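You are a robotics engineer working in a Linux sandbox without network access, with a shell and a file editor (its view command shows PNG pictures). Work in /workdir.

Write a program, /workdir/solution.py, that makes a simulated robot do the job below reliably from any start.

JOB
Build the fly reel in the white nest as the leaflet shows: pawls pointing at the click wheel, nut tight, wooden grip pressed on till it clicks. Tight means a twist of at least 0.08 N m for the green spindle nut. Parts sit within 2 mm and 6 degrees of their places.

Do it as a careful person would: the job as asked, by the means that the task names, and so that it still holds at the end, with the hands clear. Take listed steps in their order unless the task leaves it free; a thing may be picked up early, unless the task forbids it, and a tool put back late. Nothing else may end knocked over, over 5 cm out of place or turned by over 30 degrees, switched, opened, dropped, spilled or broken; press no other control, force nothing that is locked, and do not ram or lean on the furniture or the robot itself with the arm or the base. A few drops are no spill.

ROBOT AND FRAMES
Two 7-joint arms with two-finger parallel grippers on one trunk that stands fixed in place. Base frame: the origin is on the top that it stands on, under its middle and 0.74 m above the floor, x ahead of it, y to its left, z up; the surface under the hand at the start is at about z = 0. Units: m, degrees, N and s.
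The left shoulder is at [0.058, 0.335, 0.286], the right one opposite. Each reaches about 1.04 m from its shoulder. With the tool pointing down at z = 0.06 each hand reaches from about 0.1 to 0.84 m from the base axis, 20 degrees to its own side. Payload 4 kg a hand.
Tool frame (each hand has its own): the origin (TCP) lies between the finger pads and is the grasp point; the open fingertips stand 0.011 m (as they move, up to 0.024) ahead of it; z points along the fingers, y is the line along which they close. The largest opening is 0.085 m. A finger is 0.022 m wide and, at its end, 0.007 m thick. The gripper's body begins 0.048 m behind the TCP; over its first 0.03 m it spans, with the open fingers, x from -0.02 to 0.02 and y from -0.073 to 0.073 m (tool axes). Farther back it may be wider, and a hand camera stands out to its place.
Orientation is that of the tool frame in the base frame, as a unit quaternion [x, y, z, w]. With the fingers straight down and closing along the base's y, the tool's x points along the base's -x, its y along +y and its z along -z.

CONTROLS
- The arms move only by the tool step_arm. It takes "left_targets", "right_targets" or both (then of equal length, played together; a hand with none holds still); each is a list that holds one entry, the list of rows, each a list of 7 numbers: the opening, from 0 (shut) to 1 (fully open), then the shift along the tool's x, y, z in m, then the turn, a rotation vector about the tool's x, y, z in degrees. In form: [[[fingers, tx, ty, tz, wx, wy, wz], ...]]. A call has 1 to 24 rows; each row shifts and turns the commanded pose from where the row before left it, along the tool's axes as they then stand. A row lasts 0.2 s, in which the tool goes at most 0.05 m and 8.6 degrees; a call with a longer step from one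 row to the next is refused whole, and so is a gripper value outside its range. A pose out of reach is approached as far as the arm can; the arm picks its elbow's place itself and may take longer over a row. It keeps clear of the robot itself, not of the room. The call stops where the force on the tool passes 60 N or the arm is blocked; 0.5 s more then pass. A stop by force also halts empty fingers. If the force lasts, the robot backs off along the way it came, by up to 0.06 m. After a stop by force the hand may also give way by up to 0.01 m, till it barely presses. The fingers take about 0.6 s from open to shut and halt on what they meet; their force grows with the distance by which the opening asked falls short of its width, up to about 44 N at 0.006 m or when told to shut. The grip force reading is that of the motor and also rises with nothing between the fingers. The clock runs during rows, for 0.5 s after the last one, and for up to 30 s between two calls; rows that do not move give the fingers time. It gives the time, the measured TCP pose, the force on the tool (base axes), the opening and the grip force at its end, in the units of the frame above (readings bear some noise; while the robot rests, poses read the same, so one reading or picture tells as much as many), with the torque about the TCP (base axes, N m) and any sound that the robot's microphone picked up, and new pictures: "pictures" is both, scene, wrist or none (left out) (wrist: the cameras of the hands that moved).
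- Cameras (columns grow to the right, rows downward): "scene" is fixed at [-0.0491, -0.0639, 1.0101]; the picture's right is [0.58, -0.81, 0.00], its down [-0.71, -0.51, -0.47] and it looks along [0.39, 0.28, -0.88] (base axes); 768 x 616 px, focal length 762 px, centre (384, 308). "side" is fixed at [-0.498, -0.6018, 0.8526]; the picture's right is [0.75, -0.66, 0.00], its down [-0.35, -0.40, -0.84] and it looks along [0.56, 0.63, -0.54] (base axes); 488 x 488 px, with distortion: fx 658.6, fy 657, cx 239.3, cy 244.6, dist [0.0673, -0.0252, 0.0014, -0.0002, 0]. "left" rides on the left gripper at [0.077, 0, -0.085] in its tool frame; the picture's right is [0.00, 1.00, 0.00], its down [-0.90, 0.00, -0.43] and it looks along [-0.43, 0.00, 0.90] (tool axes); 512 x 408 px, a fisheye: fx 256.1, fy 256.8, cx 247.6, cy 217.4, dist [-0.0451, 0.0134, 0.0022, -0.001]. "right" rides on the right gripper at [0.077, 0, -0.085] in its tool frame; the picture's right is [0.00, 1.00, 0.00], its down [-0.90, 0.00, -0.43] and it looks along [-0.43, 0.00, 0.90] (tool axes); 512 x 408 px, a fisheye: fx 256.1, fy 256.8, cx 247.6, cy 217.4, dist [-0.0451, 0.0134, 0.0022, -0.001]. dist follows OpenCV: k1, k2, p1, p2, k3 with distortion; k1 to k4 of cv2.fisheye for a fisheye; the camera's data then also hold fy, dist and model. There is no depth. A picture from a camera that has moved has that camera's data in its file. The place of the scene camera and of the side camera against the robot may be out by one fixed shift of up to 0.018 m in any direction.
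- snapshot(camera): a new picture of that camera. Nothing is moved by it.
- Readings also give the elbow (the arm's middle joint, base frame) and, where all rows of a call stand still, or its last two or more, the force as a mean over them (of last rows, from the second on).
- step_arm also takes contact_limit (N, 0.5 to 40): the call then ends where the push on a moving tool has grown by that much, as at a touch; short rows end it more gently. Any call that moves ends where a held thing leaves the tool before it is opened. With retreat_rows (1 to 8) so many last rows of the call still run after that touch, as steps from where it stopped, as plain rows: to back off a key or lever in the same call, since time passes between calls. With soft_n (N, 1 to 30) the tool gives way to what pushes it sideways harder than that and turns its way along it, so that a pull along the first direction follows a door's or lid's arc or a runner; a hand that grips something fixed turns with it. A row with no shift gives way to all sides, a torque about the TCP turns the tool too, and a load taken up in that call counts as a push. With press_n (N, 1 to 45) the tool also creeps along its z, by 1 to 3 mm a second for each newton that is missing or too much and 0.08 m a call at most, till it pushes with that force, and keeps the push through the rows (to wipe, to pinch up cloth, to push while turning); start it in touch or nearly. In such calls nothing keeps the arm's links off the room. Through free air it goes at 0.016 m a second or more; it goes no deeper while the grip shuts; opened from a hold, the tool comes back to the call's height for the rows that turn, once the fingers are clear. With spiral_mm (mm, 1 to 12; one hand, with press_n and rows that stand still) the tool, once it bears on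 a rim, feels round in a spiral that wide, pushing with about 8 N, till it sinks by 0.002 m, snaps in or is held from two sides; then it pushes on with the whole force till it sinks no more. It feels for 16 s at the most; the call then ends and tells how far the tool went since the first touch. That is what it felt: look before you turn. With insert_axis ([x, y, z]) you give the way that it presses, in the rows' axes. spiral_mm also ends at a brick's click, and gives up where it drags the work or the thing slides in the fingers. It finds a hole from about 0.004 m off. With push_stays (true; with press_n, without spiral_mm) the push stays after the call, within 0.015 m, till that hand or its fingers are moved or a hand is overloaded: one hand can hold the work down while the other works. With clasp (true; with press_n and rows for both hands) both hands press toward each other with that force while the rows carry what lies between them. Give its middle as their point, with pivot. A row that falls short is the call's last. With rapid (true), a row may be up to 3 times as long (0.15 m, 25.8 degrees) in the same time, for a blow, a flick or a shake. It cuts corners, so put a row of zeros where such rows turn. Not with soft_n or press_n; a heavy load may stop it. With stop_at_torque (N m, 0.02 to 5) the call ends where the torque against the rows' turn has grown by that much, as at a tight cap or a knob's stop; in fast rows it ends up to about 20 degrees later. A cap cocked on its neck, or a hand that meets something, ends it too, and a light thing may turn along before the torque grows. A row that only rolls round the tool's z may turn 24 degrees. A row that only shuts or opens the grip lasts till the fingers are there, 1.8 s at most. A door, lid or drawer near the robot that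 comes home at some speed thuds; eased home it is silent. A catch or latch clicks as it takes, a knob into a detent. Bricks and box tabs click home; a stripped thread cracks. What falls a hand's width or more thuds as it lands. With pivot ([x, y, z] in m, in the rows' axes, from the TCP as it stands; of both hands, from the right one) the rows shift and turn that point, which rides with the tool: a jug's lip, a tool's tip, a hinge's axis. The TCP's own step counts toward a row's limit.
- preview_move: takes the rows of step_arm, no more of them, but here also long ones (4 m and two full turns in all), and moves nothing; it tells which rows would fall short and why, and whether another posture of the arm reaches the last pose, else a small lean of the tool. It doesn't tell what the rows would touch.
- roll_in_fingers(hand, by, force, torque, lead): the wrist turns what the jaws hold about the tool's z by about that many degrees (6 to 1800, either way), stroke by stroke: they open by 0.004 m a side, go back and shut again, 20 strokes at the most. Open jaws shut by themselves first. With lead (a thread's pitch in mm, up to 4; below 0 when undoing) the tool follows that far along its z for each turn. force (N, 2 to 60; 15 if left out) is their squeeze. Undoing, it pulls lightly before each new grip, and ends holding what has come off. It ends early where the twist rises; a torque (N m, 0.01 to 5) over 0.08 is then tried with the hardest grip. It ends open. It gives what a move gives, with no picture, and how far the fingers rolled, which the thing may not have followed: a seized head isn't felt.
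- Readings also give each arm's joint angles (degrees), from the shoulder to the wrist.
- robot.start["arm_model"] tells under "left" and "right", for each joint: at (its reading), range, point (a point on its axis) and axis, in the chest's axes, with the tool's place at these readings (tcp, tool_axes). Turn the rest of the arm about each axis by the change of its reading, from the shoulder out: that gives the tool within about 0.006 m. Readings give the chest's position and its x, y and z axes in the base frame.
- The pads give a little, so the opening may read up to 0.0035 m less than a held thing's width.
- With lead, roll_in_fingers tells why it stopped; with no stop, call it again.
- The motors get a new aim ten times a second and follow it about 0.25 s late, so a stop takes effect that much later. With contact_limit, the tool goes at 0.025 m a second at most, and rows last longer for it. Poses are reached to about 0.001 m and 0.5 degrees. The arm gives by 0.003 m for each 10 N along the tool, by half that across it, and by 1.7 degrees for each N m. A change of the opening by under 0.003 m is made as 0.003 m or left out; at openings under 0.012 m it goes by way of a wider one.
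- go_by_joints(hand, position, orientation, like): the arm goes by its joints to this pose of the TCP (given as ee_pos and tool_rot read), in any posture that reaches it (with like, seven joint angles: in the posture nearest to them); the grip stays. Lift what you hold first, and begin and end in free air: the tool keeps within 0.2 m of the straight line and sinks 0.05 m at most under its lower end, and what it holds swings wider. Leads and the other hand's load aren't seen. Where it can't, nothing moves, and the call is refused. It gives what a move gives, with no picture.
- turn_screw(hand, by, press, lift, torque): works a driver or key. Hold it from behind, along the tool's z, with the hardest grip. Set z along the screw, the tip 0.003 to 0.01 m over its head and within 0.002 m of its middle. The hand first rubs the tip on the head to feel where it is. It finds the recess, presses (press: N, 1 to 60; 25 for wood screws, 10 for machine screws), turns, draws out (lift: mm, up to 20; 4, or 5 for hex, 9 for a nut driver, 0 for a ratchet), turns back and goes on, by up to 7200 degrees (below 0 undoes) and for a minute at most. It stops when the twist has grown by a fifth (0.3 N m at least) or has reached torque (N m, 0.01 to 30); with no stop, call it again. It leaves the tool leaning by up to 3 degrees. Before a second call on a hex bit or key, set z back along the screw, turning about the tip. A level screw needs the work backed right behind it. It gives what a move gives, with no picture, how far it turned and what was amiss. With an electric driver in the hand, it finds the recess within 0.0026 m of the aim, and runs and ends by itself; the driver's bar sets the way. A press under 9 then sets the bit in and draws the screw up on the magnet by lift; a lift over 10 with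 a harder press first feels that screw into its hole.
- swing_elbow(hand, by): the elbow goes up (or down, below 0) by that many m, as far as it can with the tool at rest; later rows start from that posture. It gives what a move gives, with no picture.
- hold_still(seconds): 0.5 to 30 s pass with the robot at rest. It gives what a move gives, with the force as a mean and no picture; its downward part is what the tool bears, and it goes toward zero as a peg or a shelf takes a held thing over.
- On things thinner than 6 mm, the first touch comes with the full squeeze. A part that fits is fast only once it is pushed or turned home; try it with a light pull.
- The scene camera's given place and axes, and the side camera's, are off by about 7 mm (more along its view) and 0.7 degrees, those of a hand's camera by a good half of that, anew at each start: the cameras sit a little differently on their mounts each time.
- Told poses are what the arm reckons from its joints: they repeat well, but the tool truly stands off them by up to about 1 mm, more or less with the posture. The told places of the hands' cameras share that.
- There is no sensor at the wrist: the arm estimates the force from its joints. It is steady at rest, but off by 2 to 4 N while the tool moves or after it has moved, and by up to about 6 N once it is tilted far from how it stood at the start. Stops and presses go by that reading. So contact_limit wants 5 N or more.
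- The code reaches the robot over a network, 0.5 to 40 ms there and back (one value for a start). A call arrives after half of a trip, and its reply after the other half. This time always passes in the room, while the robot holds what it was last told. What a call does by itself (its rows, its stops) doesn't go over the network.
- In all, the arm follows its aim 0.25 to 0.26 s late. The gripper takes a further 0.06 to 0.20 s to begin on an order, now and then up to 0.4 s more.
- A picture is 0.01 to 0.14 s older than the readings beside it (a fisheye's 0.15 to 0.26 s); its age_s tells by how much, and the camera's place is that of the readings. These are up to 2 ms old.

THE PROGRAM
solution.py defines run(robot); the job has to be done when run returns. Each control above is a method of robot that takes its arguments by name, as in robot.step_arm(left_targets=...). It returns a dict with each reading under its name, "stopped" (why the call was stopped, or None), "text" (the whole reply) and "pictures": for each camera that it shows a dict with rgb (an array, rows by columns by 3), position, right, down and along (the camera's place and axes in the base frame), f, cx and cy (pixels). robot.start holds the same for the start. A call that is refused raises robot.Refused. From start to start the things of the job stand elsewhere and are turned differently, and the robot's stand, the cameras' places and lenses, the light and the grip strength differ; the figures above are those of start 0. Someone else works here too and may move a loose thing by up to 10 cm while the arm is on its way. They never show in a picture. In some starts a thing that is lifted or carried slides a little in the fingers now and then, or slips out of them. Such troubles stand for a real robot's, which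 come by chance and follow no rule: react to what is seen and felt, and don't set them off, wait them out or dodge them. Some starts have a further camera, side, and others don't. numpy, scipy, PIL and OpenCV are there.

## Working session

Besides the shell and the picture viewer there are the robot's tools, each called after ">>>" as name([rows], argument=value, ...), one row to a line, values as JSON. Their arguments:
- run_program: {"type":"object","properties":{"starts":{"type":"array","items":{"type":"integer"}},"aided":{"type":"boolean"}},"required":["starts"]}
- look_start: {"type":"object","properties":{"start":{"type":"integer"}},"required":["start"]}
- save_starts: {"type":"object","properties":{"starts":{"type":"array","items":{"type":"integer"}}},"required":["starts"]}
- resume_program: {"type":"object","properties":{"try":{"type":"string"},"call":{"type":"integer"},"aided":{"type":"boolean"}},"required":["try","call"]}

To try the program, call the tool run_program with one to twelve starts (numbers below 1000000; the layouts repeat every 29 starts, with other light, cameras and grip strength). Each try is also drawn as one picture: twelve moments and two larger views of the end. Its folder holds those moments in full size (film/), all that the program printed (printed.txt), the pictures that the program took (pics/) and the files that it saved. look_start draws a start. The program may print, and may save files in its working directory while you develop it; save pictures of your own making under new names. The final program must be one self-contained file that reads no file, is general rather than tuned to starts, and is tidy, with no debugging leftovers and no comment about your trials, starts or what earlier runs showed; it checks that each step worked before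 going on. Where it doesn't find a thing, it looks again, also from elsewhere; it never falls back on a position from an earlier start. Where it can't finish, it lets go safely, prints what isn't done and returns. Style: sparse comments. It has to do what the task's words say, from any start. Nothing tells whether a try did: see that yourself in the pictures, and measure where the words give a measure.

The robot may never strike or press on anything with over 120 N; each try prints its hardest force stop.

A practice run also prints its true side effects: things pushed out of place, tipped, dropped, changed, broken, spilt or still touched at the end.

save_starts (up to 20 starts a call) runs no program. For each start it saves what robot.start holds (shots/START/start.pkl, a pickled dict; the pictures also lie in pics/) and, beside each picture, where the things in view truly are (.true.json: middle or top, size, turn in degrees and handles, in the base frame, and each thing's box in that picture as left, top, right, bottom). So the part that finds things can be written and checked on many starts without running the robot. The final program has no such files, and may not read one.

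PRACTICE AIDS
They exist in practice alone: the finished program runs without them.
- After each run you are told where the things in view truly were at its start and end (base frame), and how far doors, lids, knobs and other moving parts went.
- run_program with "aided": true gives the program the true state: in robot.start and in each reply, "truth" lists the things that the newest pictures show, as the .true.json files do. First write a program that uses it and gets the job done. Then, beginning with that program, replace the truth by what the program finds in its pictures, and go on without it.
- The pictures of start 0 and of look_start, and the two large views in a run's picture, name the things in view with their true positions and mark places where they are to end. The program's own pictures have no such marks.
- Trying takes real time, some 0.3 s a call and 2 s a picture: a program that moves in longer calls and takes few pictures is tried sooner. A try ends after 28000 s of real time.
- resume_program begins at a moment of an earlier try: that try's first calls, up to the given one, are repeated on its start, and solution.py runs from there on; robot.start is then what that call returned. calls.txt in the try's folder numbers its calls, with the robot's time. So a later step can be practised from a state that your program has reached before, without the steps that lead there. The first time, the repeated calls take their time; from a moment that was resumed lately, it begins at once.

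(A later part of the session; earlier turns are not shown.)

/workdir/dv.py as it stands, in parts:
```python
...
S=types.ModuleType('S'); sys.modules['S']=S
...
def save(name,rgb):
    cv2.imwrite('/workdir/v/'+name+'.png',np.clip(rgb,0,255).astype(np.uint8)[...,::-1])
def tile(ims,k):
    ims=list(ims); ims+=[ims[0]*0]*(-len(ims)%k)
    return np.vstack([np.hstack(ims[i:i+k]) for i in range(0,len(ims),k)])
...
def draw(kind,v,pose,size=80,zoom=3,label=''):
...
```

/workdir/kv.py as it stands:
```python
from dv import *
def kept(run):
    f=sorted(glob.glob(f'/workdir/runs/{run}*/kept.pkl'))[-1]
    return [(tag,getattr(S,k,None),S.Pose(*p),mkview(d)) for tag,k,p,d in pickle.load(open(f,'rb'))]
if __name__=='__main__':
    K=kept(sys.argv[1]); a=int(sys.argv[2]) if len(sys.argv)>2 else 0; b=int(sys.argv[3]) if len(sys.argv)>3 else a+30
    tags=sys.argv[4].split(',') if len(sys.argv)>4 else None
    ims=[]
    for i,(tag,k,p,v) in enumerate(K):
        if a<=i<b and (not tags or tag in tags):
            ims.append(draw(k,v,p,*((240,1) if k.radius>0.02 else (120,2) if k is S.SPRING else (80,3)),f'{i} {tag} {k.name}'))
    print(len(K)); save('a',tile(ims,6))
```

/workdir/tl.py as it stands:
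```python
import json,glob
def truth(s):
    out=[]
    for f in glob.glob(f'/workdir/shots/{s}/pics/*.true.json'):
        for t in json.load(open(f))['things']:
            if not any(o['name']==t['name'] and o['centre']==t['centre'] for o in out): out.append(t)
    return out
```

```bash
cd /workdir && cat src/a_core.py
```

```text
"""Builds the fly reel in the white nest, in the leaflet's order."""
import itertools
import math
from dataclasses import dataclass, field, replace

import cv2
import numpy as np
from scipy.optimize import least_squares
from scipy.spatial import cKDTree
from scipy.spatial.transform import Rotation

MM = 0.001
UP = np.array([0.0, 0.0, 1.0])

# Nest axes: x towards the frame's foot, y to the left. Sizes in m.
SCREWS = np.array([[60, 58, 6.4], [60, -58, 6.4], [-60, -58, 6.4], [-60, 58, 6.4]]) * MM
PEGS = np.array([[51.6, 10.6], [51.6, -10.6], [-16.6, 52.8], [-16.6, -52.8], [-57, 0]]) * MM
PLATE_TOP = 6 * MM
SEAT = np.array([-2.4 * MM, 0, PLATE_TOP])
TRAVEL_Z = 0.105
WRIST = 0.31  # behind the TCP
STIFFNESS = 2000.0  # of the arm along the tool, in N/m
SAG = 0.11 * MM  # how far the hand gives outwards for each N that it pushes down


class Trouble(Exception):
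    """A step that cannot be finished."""


    """A part is not where or as it should be; the step starts over."""


def wrap(deg):
    return (deg + 180.0) % 360.0 - 180.0


def heading(v):
    return math.degrees(math.atan2(v[1], v[0]))


def toward(deg):
    return np.array([math.cos(math.radians(deg)), math.sin(math.radians(deg)), 0.0])


def rot_z(deg):
    c, s, _ = toward(deg)
    return np.array([[c, -s, 0], [s, c, 0], [0, 0, 1.0]])


def rot_y(deg):
    c, s, _ = toward(deg)
    return np.array([[c, 0, s], [0, 1.0, 0], [-s, 0, c]])


def flat(v):
    return float(np.hypot(v[0], v[1]))


def at_height(p, z):
    return np.array([p[0], p[1], z])


@dataclass
class Pose:
    p: np.ndarray
    R: np.ndarray

    def __matmul__(self, other):
        if isinstance(other, Pose):
            return Pose(self.p + self.R @ other.p, self.R @ other.R)
        return np.asarray(other, float) @ self.R.T + self.p

    def inv(self):
        return Pose(-self.R.T @ self.p, self.R.T)

    def shifted(self, d):
        return Pose(self.p + d, self.R)

    @property
    def yaw(self):
        return heading(self.R[:, 0])


def placed(p, yaw=0.0):
    return Pose(np.array(p, float), rot_z(yaw))


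def raised(pose, by):
    return pose.shifted(UP * by)


def hand_pose(p, az, lean=0.0, roll=0.0):
    """Fingers down, the camera on the side az; a lean above 0 lowers the camera."""
    turn = rot_z(az - 90) @ rot_y(roll) @ rot_z(90) @ rot_y(lean)
    return Pose(np.array(p, float), turn @ np.diag([1.0, -1.0, -1.0]))


def hand_angles(pose):
    x, y, z = -pose.R[2]
    return np.r_[heading(pose.R[:, 1]) + 90.0, np.degrees([math.atan2(x, z), math.asin(y)])]


def nudged(pose, six):
    return pose @ Pose(np.asarray(six[:3]), Rotation.from_rotvec(six[3:]).as_matrix())


def tip_reach(width):
    """How far the fingertips stand ahead of the TCP."""
    return float(np.interp(width, [0, 0.017, 0.03, 0.051, 0.085], [0.0242, 0.0242, 0.0235, 0.0209, 0.0113]))


class View:
    """A picture of a hand's fisheye camera."""

    def __init__(self, picture, fix, gains):
        axes = np.array([picture['right'], picture['down'], picture['along']], float).T
        self.told = Pose(np.array(picture['position'], float), Rotation.from_matrix(axes).as_matrix())
        self.pose = nudged(self.told, fix)
        self.rgb = picture['rgb'].astype(np.float32) * np.float32(gains)
        self.f = np.array([picture['f'], picture.get('fy', picture['f'])])
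        self.c = np.array([picture['cx'], picture['cy']])
        self.k = np.r_[np.asarray(picture['dist'], float)[3::-1], 1.0]

    def project(self, points, pose=None):
        pose = pose or self.pose
        q = (np.asarray(points, float) - pose.p) @ pose.R
        r = np.hypot(q[..., 0], q[..., 1]) + 1e-12
        t = np.arctan2(r, q[..., 2])
        return q[..., :2] * (t * np.polyval(self.k, t * t) / r)[..., None] * self.f + self.c

    def sees(self, points, edge=6):
        uv = self.project(points)
        h, w = self.rgb.shape[:2]
        inside = (uv[..., 0] > edge) & (uv[..., 0] < w - edge) & (uv[..., 1] > edge) & (uv[..., 1] < h - edge)
        return inside & (np.linalg.norm((uv - self.c) / self.f, axis=-1) < 0.97)

    def sample(self, points, image=None):
        uv = self.project(points).astype(np.float32)
        image = self.rgb if image is None else image
        grid = uv.reshape(-1, uv.shape[-2], 2)
        out = cv2.remap(image, grid[..., 0], grid[..., 1], cv2.INTER_LINEAR, borderMode=cv2.BORDER_REPLICATE)
        return out.reshape(uv.shape[:-1] + image.shape[2:])


def plan_grid(centre, half, step):
    g = np.arange(-round(half / step), round(half / step) + 1) * step
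    x, y = np.meshgrid(g, g)
    return np.stack([x, y, np.zeros_like(x)], -1) + centre


def disc(radius):
    return cv2.getStructuringElement(cv2.MORPH_ELLIPSE, (2 * radius + 1, 2 * radius + 1))


class Arm:
    def __init__(self, robot, side):
        self.robot, self.side = robot, side
        self.sign = 1.0 if side == 'left' else -1.0
        self.shoulder = np.array(robot.start['chest position']) + robot.start['arm_model'][side]['point'][1]
        self.fix = np.zeros(6)
        self.gains = np.ones(3)
        self.mounts = []
        self.opening = 0.085
        self.parked = False
        self.nest = None
        self.heard = ''
        self.read(robot.start)
        self.aim, self.steady = self.pose, 0

    def read(self, reply):
        self.reply = reply
        self.pose = Pose(np.array(reply[self.side + '_ee_pos']),
                         Rotation.from_quat(reply[self.side + '_tool_rot']).as_matrix())
        self.width = reply[self.side + '_grip_width']
        self.force = np.array(reply[self.side + '_wrist_force'])
        self.joints = reply[self.side + '_joint angles']
        self.heard += str(reply.get('heard') or '')

    def slack(self, pose):
        """How far the wrist is from the nearest and the farthest that the elbow allows."""
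        stretch = np.linalg.norm(pose @ [0, 0, -WRIST] - self.shoulder)
        return min(stretch - 0.243, 0.722 - stretch)

    def twist(self, pose):
        """The camera's side against the arm's direction; the wrist cannot go round through 180."""
        return wrap(hand_angles(pose)[0] - heading(pose.p - self.shoulder))

    def rows(self, poses, step=0.045, turn=8.0, start=None):
        rows, last = [], start or self.aim
        for goal in poses:
            p, angles = last.p, hand_angles(last)
            change = wrap(hand_angles(goal) - angles)
            sweep = np.linalg.norm(change) * (1 + (abs(angles[2]) + abs(change[2])) / 100)
            n = max(1, math.ceil(max(np.linalg.norm(goal.p - p) / step, sweep / turn)))
            for k in np.arange(1, n + 1) / n:
                pose = hand_pose(p + k * (goal.p - p), *(angles + k * change))
                d = last.inv() @ pose
                rows.append([min(1.0, self.opening / 0.085), *d.p, *Rotation.from_matrix(d.R).as_rotvec(degrees=True)])
                last = pose
        return [[float(v) for v in row] for row in rows]

    def can_follow(self, poses):
        rows = self.rows(poses, step=0.15, turn=45.0)
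        if len(rows) > 24:
            rows = self.rows(poses, step=0.5, turn=90.0)
        text = self.robot.preview_move(**{self.side + '_targets': [rows]})['text']
        if 'short' in text: print('   preview', len(rows), text[:260])  # dev
        return 'short' not in text

    def move(self, *poses, step=0.045, rest=0, look=False, loaded=False, **options):
        """Goes through the poses; tells whether the hand got there."""
        rows = self.rows(poses, step) + [[min(1.0, self.opening / 0.085)] + [0.0] * 6] * max(rest, 2 * look)
        goal = poses[-1] if poses else self.aim
        self.parked = False
        for i in range(0, len(rows), 24):
            if look and i + 24 >= len(rows):
                options['pictures'] = 'wrist'
            self.read(self.robot.step_arm(**{self.side + '_targets': [rows[i:i + 24]]}, **options))
            short = self.reply['stopped'] or 'out of reach' in self.reply['text']
            if short:
                break
        miss = goal.inv() @ self.pose
        there = not short and np.linalg.norm(miss.p) < 0.007 and np.trace(miss.R) > 2.997
        if short and 'contact_limit' in options:
            self.aim, self.steady = Pose(at_height(goal.p, self.pose.p[2]), goal.R), min(self.steady, 2)
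        elif not short and (loaded or 'contact_limit' in options):
            self.aim = goal
        elif there:
            # The commanded pose is only reckoned; the readings pull that reckoning into line.
            self.steady += 1
            share = max(1 / (self.steady + 1), 0.15) * (np.linalg.norm(self.force) < 4 or self.steady < 3)
            self.aim = nudged(goal, share * np.r_[miss.p, Rotation.from_matrix(miss.R).as_rotvec()])
        else:
            print('   SHORT', goal.p * 1000, np.round(hand_angles(goal)), self.pose.p * 1000, np.round(hand_angles(self.pose)), self.force, self.joints, extras(self.reply))  # dev
            self.follow()
        return there

    def follow(self, reply=None):
        """Takes the measured pose as the commanded one, after a move that the robot led itself."""
        self.read(reply or self.reply)
        self.aim, self.steady = self.pose, 0

    @property
    def wrist_over(self):
        return self.joints[5] < 0 or abs(self.joints[4]) > 120

    @property
    def cramped(self):
        return self.wrist_over or self.joints[1] < 5 or abs(self.joints[2]) > 70

    def unwind(self, pose):
        """Goes by the joints to a pose in free air, with the elbow upright."""
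        outward = heading(pose.p - self.shoulder)
        upright = [-self.sign * outward, 20, 0, 85, 0, 75, -self.sign * self.twist(pose)]
        stages = [(pose, upright)]
        if self.wrist_over:
            # The wrist comes back over only while the hand is nearly in line with the forearm.
            level = Pose(pose.p, rot_z(outward) @ rot_y(-45) @ rot_z(-outward) @ pose.R)
            stages[:0] = [(level, list(self.joints)), (level, upright)]
        for goal, like in stages:
            try:
                self.follow(self.robot.go_by_joints(hand=self.side, position=goal.p.tolist(), like=like,
                                                    orientation=Rotation.from_matrix(goal.R).as_quat().tolist()))
            except self.robot.Refused:
                print(f'The {self.side} arm keeps its posture.')
            print('   unwound', self.joints)  # dev

    def feel_round(self):
        """Lets the held part search for its hole with a light push."""
        self.follow(self.robot.step_arm(**{self.side + '_targets': [[[0.0] * 7] * 3]}, press_n=8, spiral_mm=3))
        print('   spiral', extras(self.reply), self.force)  # dev
        for _ in range(3):
            if self.force[2] > 3:
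                self.move(raised(self.aim, self.force[2] / STIFFNESS), rest=1)
                self.follow()

    def view(self):
        picture = (self.reply.get('pictures') or {}).get(self.side)
        if picture is None or self.reply['stopped']:
            self.move(rest=1)
            picture = self.robot.snapshot(camera=self.side)['pictures'][self.side]
        view = View(picture, self.fix, self.gains)
        view.truth = self.reply.get('truth')  # dev
        mount = view.told.inv() @ self.pose
        self.mounts.append(np.r_[mount.p, Rotation.from_matrix(mount.R).as_rotvec()])
        view.hand = nudged(view.told, np.median(self.mounts, axis=0))
        return view

    def look(self, *poses, **options):
        self.move(*poses, look=True, **options)
        return self.view()

    def jaws(self, opening, look=False):
        self.opening = opening
        self.move(rest=6, look=look)

    def spread(self, gap):
        """Sets the fingertips for pushing. Asked a little wider, the jaws stay put and do not readjust as a load splays them."""
        self.jaws(gap)
        self.opening = self.width + 0.0014 if gap else 0.0

    def ease(self):
        """Takes back the part of the last push that the hand could not follow."""
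        if self.pose.p[2] > self.aim.p[2] + MM:
            self.move(Pose(at_height(self.aim.p, self.pose.p[2]), self.aim.R))

    def press(self, top, enough):
        """Pushes straight down in steps, the fingertips towards the height top; gives how far above it they last bore."""
        start, idle, gap, seat = self.aim, self.force[2], self.width, top + tip_reach(self.width)
        inward = toward(heading(self.shoulder - start.p))
        push, gain, missing = 0.0, math.inf, self.pose.p[2] - seat
        while push < 50 and missing > -0.004 and self.aim.p[2] > seat - 0.04 and not enough(missing, gain, push):
            step = min(0.004, (54 - push) / STIFFNESS)
            lean = SAG * (push + 0.5 * step * STIFFNESS) * inward
            self.move(Pose(at_height(start.p + lean, self.aim.p[2] - step), start.R), rest=1, loaded=True)
            print('    push', round(self.force[2] - idle, 1), round((self.pose.p[2] - seat) * 1000, 1), (self.pose.p - start.p)[:2] * 1000, self.force[:2], round(self.width * 1000, 1), self.heard)  # dev
            if self.reply['stopped'] or self.width > gap + 0.0035:
                break
            push, gain, missing = self.force[2] - idle, seat + missing - self.pose.p[2], self.pose.p[2] - seat
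        self.move(Pose(at_height(start.p, self.pose.p[2]), start.R), step=0.008, loaded=True)
        return missing

    def turning(self, start, goal, fresh):
        """Poses that turn the hand on the spot to the goal's orientation, the way the wrist can go."""
        now = self.twist(start)
        if fresh:
            guess = -self.sign * self.joints[6] / 0.8
            now = guess + wrap(now - guess)
        (az0, lean0, _), (_, lean1, _) = hand_angles(start), hand_angles(goal)
        drift = wrap(heading(goal.p - self.shoulder) - heading(start.p - self.shoulder))
        swing = self.twist(goal) + drift - now
        if abs(now + wrap(swing) - drift) < 190:
            swing = min(swing, wrap(swing), key=abs)
        n = max(1, math.ceil(abs(swing) / 90))
        return [hand_pose(start.p, az0 + swing * k / n, lean0 + (lean1 - lean0) * k / n) for k in range(1, n + 1)]


def screw_spots(view, points):
    """Where the picture shows the nest's dark screw heads near these points."""
    grey = view.rgb.mean(2)
    dark = (grey < 0.55 * cv2.morphologyEx(grey, cv2.MORPH_CLOSE, disc(11))).astype(np.uint8)
    _, labels, stats, centres = cv2.connectedComponentsWithStats(dark)
    rows, columns = np.indices(grey.shape)
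    found = {}
    for j, point in enumerate(points):
        scale = view.f[0] / np.linalg.norm(point - view.pose.p)
        if not view.sees(point, 12):
            continue
        off = np.linalg.norm(centres - view.project(point), axis=1)
        area = stats[:, 4] / (math.pi * (0.004 * scale) ** 2)
        off[(area < 0.3) | (area > 1.7)] = 1e9
        if off.min() > 0.02 * scale:
            continue
        core = (labels == off.argmin()).astype(np.uint8)
        patch = cv2.dilate(core, disc(2))
        around = grey[cv2.dilate(patch, disc(1)) > patch]
        if around.min() > 0.65 * np.median(around):
            light, low = 0.9 * np.median(around), 1.2 * np.percentile(grey[core > 0], 30)
            weight = np.clip((light - grey) / (light - low), 0, 1) * patch
            found[j] = np.array([(weight * columns).sum(), (weight * rows).sum()]) / weight.sum()
    return found


def find_nest(view):
    grid = plan_grid(at_height(view.pose.p, SCREWS[0, 2]), 0.42, 0.0015)
    grey = view.sample(grid).mean(2) * view.sees(grid)
    light = cv2.morphologyEx(grey, cv2.MORPH_CLOSE, disc(6))
    dark = (grey < 0.62 * light) & (light > 0.7 * np.percentile(grey, 95))
    _, _, stats, centres = cv2.connectedComponentsWithStats(dark.astype(np.uint8))
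    spots = [grid[0, 0] + np.r_[c * 0.0015, 0] for c, s in zip(centres, stats) if 8 < s[4] < 70 and max(s[2:4]) < 14]
    if len(spots) < 3:
        return None
    spots = np.array(spots)
    inner = plan_grid(UP * PLATE_TOP, 0.045, 0.005)
    best = (0, None)
    for a, b in itertools.permutations(spots, 2):
        if abs(flat(a - b) - 0.118) > 0.009:
            continue
        yaw = heading(a - b) - 90
        nest = placed(at_height((a + b) / 2 - 0.06 * toward(yaw), 0), yaw)
        hits = (np.linalg.norm((nest @ SCREWS)[:, None] - spots, axis=2).min(1) < 0.008).sum()
        face = view.sample(nest @ inner).mean(2)
        if hits < 3 or np.percentile(face, 20) < 0.8 * np.median(face):
            continue
        score = hits + np.median(face) / 100
        if score > best[0]:
            best = (score, nest)
    return best[1]


def peg_shade(views, nest):
    """How much darker the plate is where this pose of the nest has its pegs."""
    feet = np.c_[PEGS, np.full(len(PEGS), PLATE_TOP + 2 * MM)][:, None] + plan_grid(0, 0.002, 0.001).reshape(-1, 3)
    shade = []
    for view in views:
        grey = view.rgb.mean(2)
        ratio = grey / (cv2.morphologyEx(grey, cv2.MORPH_CLOSE, disc(14)) + 1)
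        shade.append(1 - view.sample(nest @ feet, ratio).mean(1))
    return np.median(shade, axis=0).mean()


def fit_mount(views, nest):
    """The camera's true seat on the hand and the nest's pose, from the screws in several pictures."""
    def misses(x, seen):
        screws = placed(at_height(x[6:8], 0), x[8]) @ SCREWS
        out = [v.project(screws[j], nudged(v.told, x[:6])) - uv for v, spots in seen for j, uv in spots.items()]
        return np.r_[np.ravel(out), x[:3] * 40, x[3:6] * 20]

    x = np.r_[np.zeros(6), nest.p[:2], nest.yaw]
    for _ in range(2):
        for view in views:
            view.pose = nudged(view.told, x[:6])
        seen = [(v, screw_spots(v, placed(at_height(x[6:8], 0), x[8]) @ SCREWS)) for v in views]
        if sum(len(spots) >= 3 for _, spots in seen) < 3:
            return None
        fit = least_squares(misses, x, args=(seen,), loss='soft_l1', f_scale=0.5, x_scale=[MM] * 8 + [0.1])
        x = fit.x
    return x[:6], placed(at_height(x[6:8], 0), x[8]), float(np.percentile(np.abs(fit.fun), 80))
```

```bash
cd /workdir && for s in 145 151; do echo "#### $s"; awk '/== state.*nut/{p=1} p' runs/088_start$s/log.txt | grep -v 'preview\|push' | cut -c1-190 | head -70; done
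```

```text
#### 145
== state 14 nut call 350
plan nut right [210.  -0.  -0.] [201.  -0.  -0.] [ 0.   -0.   26.96] 22 0.0 [ 46.  73. -79.  54.  70.  92. 103.]
  seen [ 1.12 -0.45] 0.0 0.48
  seen [0.07 0.27] 0.0 0.43
  down [ 0.06  0.01 -0.16] False [-0.5 -1.4  0.2]
  closed 0.0216 0.28 [-0.19  0.39  0.04] -0.1
  carried 0.0216 0.33 [ 0.03 -0.2   0.  ] -0.0
  base [ 0.09 -0.48] 0.0 0.55
   settle 8 [ 0.08 -0.3   0.43]
  settled [-0.34 -0.13  4.28]
  placed [-0.33  0.  ] 1.5 0.35
  snapped by [-0.12  0.12  4.28]
  rolled {'fingers rolled': 600.0, 'strokes': 4} 1.2 [-240.   -0.    1.] 0.0319
  rolled {'stopped': 'the grip shut on nothing', 'fingers rolled': 0.0, 'strokes': 0} -3.8 [-167.    0.    1.] 0.0
  rolled {'stopped': 'the jaws are shut, and hold nothing', 'fingers rolled': 0.0, 'strokes': 0} 0.5 [-119.    1.    1.] 0.0
  rolled {'stopped': 'the jaws are shut, and hold nothing', 'fingers rolled': 0.0, 'strokes': 0} -0.7 [-94.   1.   2.] 0.0
  rolled {'stopped': 'the jaws are shut, and hold nothing', 'fingers rolled': 0.0, 'strokes': 0} -8.1 [ 0. -0.  0.] 0.0
  rolled {'stopped': 'the jaws are shut, and hold nothing', 'fingers rolled': 0.0, 'strokes': 0} -1.5 [ 0.  0. -0.] 0.0
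  rolled {'stopped': 'the jaws are shut, and hold nothing', 'fingers rolled': 0.0, 'strokes': 0} 3.9 [ 0. -0. -0.] 0.0
  rolled {'stopped': 'the jaws are shut, and hold nothing', 'fingers rolled': 0.0, 'strokes': 0} 0.0 [-0. -0. -0.] 0.0
  rolled {'stopped': 'the jaws are shut, and hold nothing', 'fingers rolled': 0.0, 'strokes': 0} 0.2 [0. 0. 0.] 0.0
  rolled {'stopped': 'the jaws are shut, and hold nothing', 'fingers rolled': 0.0, 'strokes': 0} 0.0 [ 0. -0.  0.] 0.0
  base [ 2.93 -0.69] 5.13 0.12
  placed [-1.11 -0.06] -1.4 0.03
The nut once more: it fell off the spindle.
== state 15 nut call 401
   unwound [-58.5, 27.1, 20.2, 64.1, -8.9, 90.2, -38.4]
   unwound [59.0, 25.7, 17.0, 65.9, -7.6, 89.4, -38.5]
stock 2 / 2 [('nut', 287, 293, 62, 0.54), ('grip', 119, 199, 0, 0.66)]
plan nut left [105. -15.  -0.] [ 75. -15.  -0.] [ 0.48 -1.8  27.29] 22 1.0 [  42.   15.   62.  118.    5.   64. -122.]
The nut once more: it was not where it had been seen.
== state 16 nut call 431
   unwound [-58.5, 27.3, 21.4, 64.2, -9.6, 90.2, -37.2]
stock 2 / 2 [('nut', 261, 286, 62, 0.58), ('grip', 118, 198, 0, 0.7)]
plan nut right [195.  -0.  -0.] [195.  -0.  -0.] [ 0.    0.   26.96] 22 0.0 [ 13.  58. -87.  87.  39.  86.  82.]
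The nut once more: it was not where it had been seen.
== state 17 nut call 452
   unwound [-58.7, 27.4, 20.0, 63.7, -9.0, 90.6, -38.3]
   unwound [58.6, 25.5, 16.0, 66.4, -7.1, 88.9, -39.0]
stock 2 / 2 [('nut', 316, 283, 46, 0.51), ('grip', 119, 198, 0, 0.69)]
plan nut left [252.  -0.  -0.] [240.  -0.  -0.] [ 0.85  0.   26.2 ] 14 5.4 [  43.   15.   64.  118.    4.   65. -121.]
  seen [-0.29 -5.59] -6.0 0.16
  down [ 0.99 -0.06  3.1 ] True [ 1.  -0.9  5. ]
The nut once more: the fingers met something.
== state 18 nut call 484
plan nut left [246.  15.  -0.] [240.  15.  -0.] [ 0.85  1.92 27.52] 14 3.7 [ 79.  32.  56.  67. -26.  94. -25.]
  seen [-66.91  93.54] -150.9 0.35
The nut once more: it lay elsewhere.
== state 19 nut call 491
plan nut left [ 5. 15. -0.] [-60.  15.  -0.] [ 1.86  0.   27.28] 22 2.1 [ 59.  20.  37. 139.   8.  25.  82.]
  seen [  -2.4  -100.08] 42.0 0.37
The nut once more: it lay elsewhere.
== state 20 nut call 495
plan nut left [47. 30. -0.] [30. 30. -0.] [ 4.02  0.   27.54] 22 2.1 [ 36.  28.  62. 136. -26.  48.  41.]
  seen [-1.32 -2.4 ] 6.7 0.29
  seen [-4.42  2.69] -8.2 0.35
  down [ 0.26  0.76 13.26] True [-0.3 -0.6 -1. ]
The nut once more: the fingers met something.
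== state 21 nut call 500
plan nut left [46. 15. -0.] [30. 15. -0.] [ 1.86  0.   27.28] 22 2.2 [ 30.  40.  58. 135. -45.  66.  20.]
The nut once more: it was not where it had been seen.
== state 22 nut call 504
   unwound [-59.1, 27.2, 20.5, 63.9, -9.4, 90.4, -37.5]
stock 2 / 2 [('nut', 317, 281, 46, 0.48), ('grip', 119, 198, 0, 0.67)]
plan nut right [73. -0. -0.] [60. -0. -0.] [ 0.85  0.   26.2 ] 14 5.5 [ 13.  59. -88.  87.  39.  86.  81.]
  seen [4.82 8.89] -6.0 0.42
The nut once more: it lay elsewhere.
== state 23 nut call 525
plan nut right [67. -0. -0.] [60. -0. -0.] [ 0.85  0.   26.2 ] 14 4.7 [ 54.  65. -42.  46.  38.  79. -11.]
  seen [0.03 1.67] -178.9 0.36
#### 151
== state 12 nut call 268
plan nut right [90. -0. -0.] [70. -0. -0.] [ 0.    0.   26.96] 22 0.1 [ 28.  45. -47.  92.  37.  59.  14.]
  seen [-0.15 -0.69] 0.0 0.59
  seen [0. 0.] 0.0 0.48
  down [-0.12 -0.36 -0.56] False [-1.2  1.2 -1.5]
  closed 0.0212 0.31 [-0.5   0.27  0.35] -0.1
  carried 0.0212 0.5 [0.4  0.12 0.  ] -0.0
  base [ 0.22 -0.14] 0.72 0.65
   settle 0 [-0.18 -0.07 -0.71]
  settled [-0.21 -0.14  3.19]
  placed [-0.79  0.63] -12.9 0.03
The nut once more: it fell off the spindle.
== state 13 nut call 280
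stock 2 / 2 [('nut', 479, -183, 0, 0.63), ('grip', 242, 157, 0, 0.51)]
plan nut left [ 45. -30.  -0.] [ 30. -30.  -0.] [-4.02  0.   27.54] 22 3.4 [  62.   16.   52.  115.   -2.   72. -149.]
  seen [ 0.34 -1.17] 5.7 0.54
  seen [0.03 0.08] -2.4 0.45
  down [1.04 0.58 0.36] False [ 3.  -1.5  3.7]
  closed 0.0216 0.21 [-0.75  0.2  -0.53] -0.3
  carried 0.0216 0.3 [ 0.03  0.05 -0.  ] -0.8
  lowered [ 0.98 -0.05  2.94] True [ 3.2 -1.5  4.3] 
  seen [0.36 0.48] 2.7 0.39
The nut once more: it had to be moved first.
== state 14 nut call 312
plan nut left [33. -0. -0.] [ 30. -60.  -0.] [ 6.    0.   25.25] 22 1.5 [  88.   54.   30.   82.    7.   54. -104.]
  seen [1.17 0.23] -179.7 0.55
The nut once more: it lay elsewhere.
== state 15 nut call 316
plan nut left [213.  -0.  -0.] [-30. -60.  -0.] [ 6.    0.   25.25] 22 2.2 [ 62.  44.  13.  81. -11.  57. -79.]
  seen [-0.34  0.21] 0.6 0.52
  seen [-0.26  0.03] 0.2 0.42
  down [ 0.8  -0.04  0.25] False [ 1.7 -1.8  2.6]
  closed 0.0216 0.25 [ 0.61 -0.23 -0.37] 1.1
  carried 0.0216 0.32 [ 0.12 -0.17  0.  ] -2.5
  lowered [ 0.58 -0.21  3.87] True [ 0.1 -1.6  2.9] 
  seen [-7.55  4.82] 0.0 0.39
The nut once more: it had to be stood up first.
== state 16 nut call 330
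plan nut left [-30.  -0.  -0.] [-19.  -0.  -0.] [ 0.    0.   26.96] 22 0.0 [ 70.  27.  35.  66. -15.  91. -33.]
  seen [-0.52  0.24] 0.0 0.53
  seen [-0.37  0.27] 0.0 0.41
  down [0.71 0.04 0.44] False [ 1.3 -1.5  1. ]
  closed 0.0216 0.27 [-0.8   0.2  -0.32] -0.0
  carried 0.0216 0.39 [ 0.11 -0.15  0.  ] -0.0
  base [-0.31  0.24] -0.6 0.7
   settle 10 [-0.3   0.08  0.22]
  settled [-0.37 -0.01  3.92]
  placed [-0.04 -0.15] -1.8 0.49
  snapped by [ 0.29 -0.03  3.92]
  rolled {'fingers rolled': 600.0, 'strokes': 4} 1.3 [120.   0.   0.] 0.032
  rolled {'fingers rolled': 600.0, 'strokes': 5} 1.3 [204.   1.   0.] 0.0324
  rolled {'fingers rolled': 600.0, 'strokes': 4} 2.0 [120.   0.   0.] 0.0324
  rolled {'stopped': 'the twist at the wrist rose to the torque asked for', 'fingers rolled': 353.0, 'strokes': 5} 0.1 [261.   1.   1.] 0.0324
  base [-0.37  1.47] 1.21 0.78
  placed [ 0.63 -0.19] -4.8 0.47
== state 17 grip call 366
plan grip right [ 12. -55.  -0.] [-30.  31.  -0.] [21.01 -0.   24.19] 15 3.1 [ 32.  29. -33.  65.  15.  90. -56.]
  seen [0.53 0.61] 3.2 0.45
  seen [-0.18  0.33] -1.7 0.34
  down [-1.63 -0.09  0.51] False [ 0.4  0.9 -1. ]
  closed 0.0156 0.25 [-1.86 -0.11 -0.45] 0.4
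  carried 0.0156 0.41 [ 0.77 -0.15 -0.  ] -1.3
  lowered [-0.47  0.68  3.08] True [0.8 0.4 0.3] 
  seen [-0.37  0.07] 0.0 0.46
The grip once more: it had to be stood up first.
== state 18 grip call 388
plan grip right [-60.  -0.  -0.] [-64.  -0.  -0.] [ 0.   0.  36.2] 15 0.1 [ 29.  67. -38.  56.   5.  69. -80.]
  seen [-0.09 -0.06] 0.0 0.41
  seen [-0.07  0.48] 0.0 0.36
  down [-0.12 -0.07 -0.5 ] False [ 1.2 -0.8  0.4]
```

```bash
cd /workdir && cat dv.py; ls runs/088_start145 runs/088_start145/film; ls runs/088_start145/pics | wc -l; sed -n 360,405p runs/088_start145/calls.txt | cut -c1-260
```

```text
import sys, pickle, glob, os
sys.path.insert(0,'/workdir')
import numpy as np, cv2
np.set_printoptions(precision=4, suppress=True, linewidth=200)
from tl import truth
import types
S=types.ModuleType('S'); sys.modules['S']=S
for f in sorted(glob.glob('/workdir/src/[a-c]_*.py')):
    exec(compile(open(f).read(),f,'exec'),S.__dict__)
def mkview(d):
    v=S.View.__new__(S.View); v.__dict__.update(d)
    v.rgb=d['rgb'].astype(np.float32)*np.float32(d['gains'])
    for k in ('told','pose','hand'): setattr(v,k,S.Pose(*d[k]))
    return v
def survey(s):
    f=sorted(glob.glob(f'/workdir/runs/*_start{s}/survey.pkl'))[-1]
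    d=pickle.load(open(f,'rb'))
    return [mkview(v) for v in d['views']], S.placed(*d['nest'])
def save(name,rgb):
    cv2.imwrite('/workdir/v/'+name+'.png',np.clip(rgb,0,255).astype(np.uint8)[...,::-1])
def tile(ims,k):
    ims=list(ims); ims+=[ims[0]*0]*(-len(ims)%k)
    return np.vstack([np.hstack(ims[i:i+k]) for i in range(0,len(ims),k)])
FIX13={'left':np.r_[np.array([0.445,-0.842,1.51])/1000,np.radians([-0.109,-0.068,-0.227])],'right':np.r_[np.array([-1.479,-1.243,7.713])/1000,np.radians([0.184,0.579,-0.343])]}
def oldviews(run,tag):
    log=pickle.load(open(f'/workdir/runs/{run}/log.pkl','rb'))
    out=[]
    for side in ('left','right'):
        n=[e for e in log if e['side']==side and e['tag']=='nest']
        if not n: continue
        v=S.View(n[0]['pic'],FIX13[side],np.ones(3)); nest=S.find_nest(v)
        g=np.array([200,200,190.])/np.median(v.sample(nest@S.plan_grid(S.UP*0.005,0.04,0.004)),axis=(0,1))
        for e in log:
            if e['tag']==tag and e['side']==side:
                v=S.View(e['pic'],FIX13[side],g); v.hand=S.Pose(e.get('cp'),e.get('cR')); out.append(v)
    return out
def draw(kind,v,pose,size=80,zoom=3,label=''):
    o=S.Outline(kind.pieces,v,pose); c=(o.uv.min(0)+o.uv.max(0))/2
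    im=cv2.resize(cv2.getRectSubPix(v.rgb,(size,size),tuple(map(float,c))),None,fx=zoom,fy=zoom,interpolation=cv2.INTER_CUBIC)
    sup=o.support(np.zeros((1,4)))[0]
    for p,s in zip((o.uv-c+size/2)*zoom-0.5,sup):
        cv2.circle(im,tuple(np.round(p).astype(int).tolist()),0,(0,255,0) if s>0.3 else (255,255,0) if s>0 else (255,0,255),-1)
    im=np.clip(im,0,255).astype(np.uint8)
    cv2.putText(im,label,(2,12),0,0.42,(255,255,255),1)
    return im
KN={'fly reel frame':S.FRAME,'bronze click wheel':S.WHEEL,'red pawl':S.PAWL,'pawl spring':S.SPRING,'small spool bearing':S.BEARING,'brass bearing spacer':S.SPACER,'fly reel spool':S.SPOOL,'green spindle nut':S.NUT,'wooden grip':S.LYING_GRIP}
def tpose(t):
    c=S.at_height(t['centre'],0); y=t['yaw']; n=t['name']
    if n=='pawl spring': return S.placed(c-0.0183*S.toward(y+90),y+90)
    if n=='red pawl': return S.placed(c+0.002*S.toward(y),y+180)
    if n=='wooden grip': return S.placed(c,y+180)
    if n=='fly reel frame': return S.placed(c-0.008*S.toward(y+90),y+90)
    return S.placed(c,y)
runs/088_start145:
calls.txt
film
film.png
kept.pkl
log.txt
pics
printed.txt
solution.py
states.pkl

runs/088_start145/film:
00_0s.png
01_34s.png
02_88s.png
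03_135s.png
04_213s.png
05_298s.png
06_463s.png
07_635s.png
08_804s.png
09_951s.png
10_1184s.png
11_1368s.png
342
360 712.1 s step_arm
361 713.2 s step_arm
362 714.3 s step_arm
363 715.5 s step_arm
364 716.6 s step_arm
365 717.8 s step_arm
366 718.9 s step_arm
367 720.0 s step_arm
368 721.1 s step_arm
369 723.5 s step_arm
370 724.6 s step_arm
371 725.3 s step_arm
372 761.4 s roll_in_fingers
373 763.1 s step_arm
374 767.2 s step_arm
375 783.7 s roll_in_fingers
376 785.8 s step_arm
377 788.0 s step_arm
378 790.3 s roll_in_fingers
379 792.4 s step_arm
380 794.0 s step_arm
381 796.3 s roll_in_fingers
382 798.4 s step_arm
383 801.5 s step_arm
384 804.1 s roll_in_fingers
385 806.0 s step_arm
386 807.5 s step_arm
387 809.8 s roll_in_fingers
388 811.9 s step_arm
389 813.0 s step_arm
390 815.3 s roll_in_fingers
391 817.4 s step_arm
392 818.3 s step_arm
393 820.6 s roll_in_fingers
394 822.7 s step_arm
395 823.4 s step_arm
396 825.7 s roll_in_fingers
397 827.8 s step_arm
398 828.5 s step_arm
399 830.8 s roll_in_fingers
400 832.9 s step_arm
401 834.2 s step_arm
402 834.3 s preview_move
403 837.8 s step_arm
404 837.8 s preview_move
405 840.3 s step_arm
```

```bash
cd /workdir && cat > t1.py <<'E'
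from kv import *
ims=[]
for run in ('088_start145','088_start151'):
    K=kept(run)
    i0=[i for i,k in enumerate(K) if k[0]=='release'][0]
    for i in range(i0-2,i0+4):
        tag,k,p,v=K[i]
        ims.append(draw(S.NUT,v,K[i0][2],120,2,f'{i} {tag} {k.name}'))
save('a',tile(ims,6))
E
python3 t1.py
```

```text
(no output)
```

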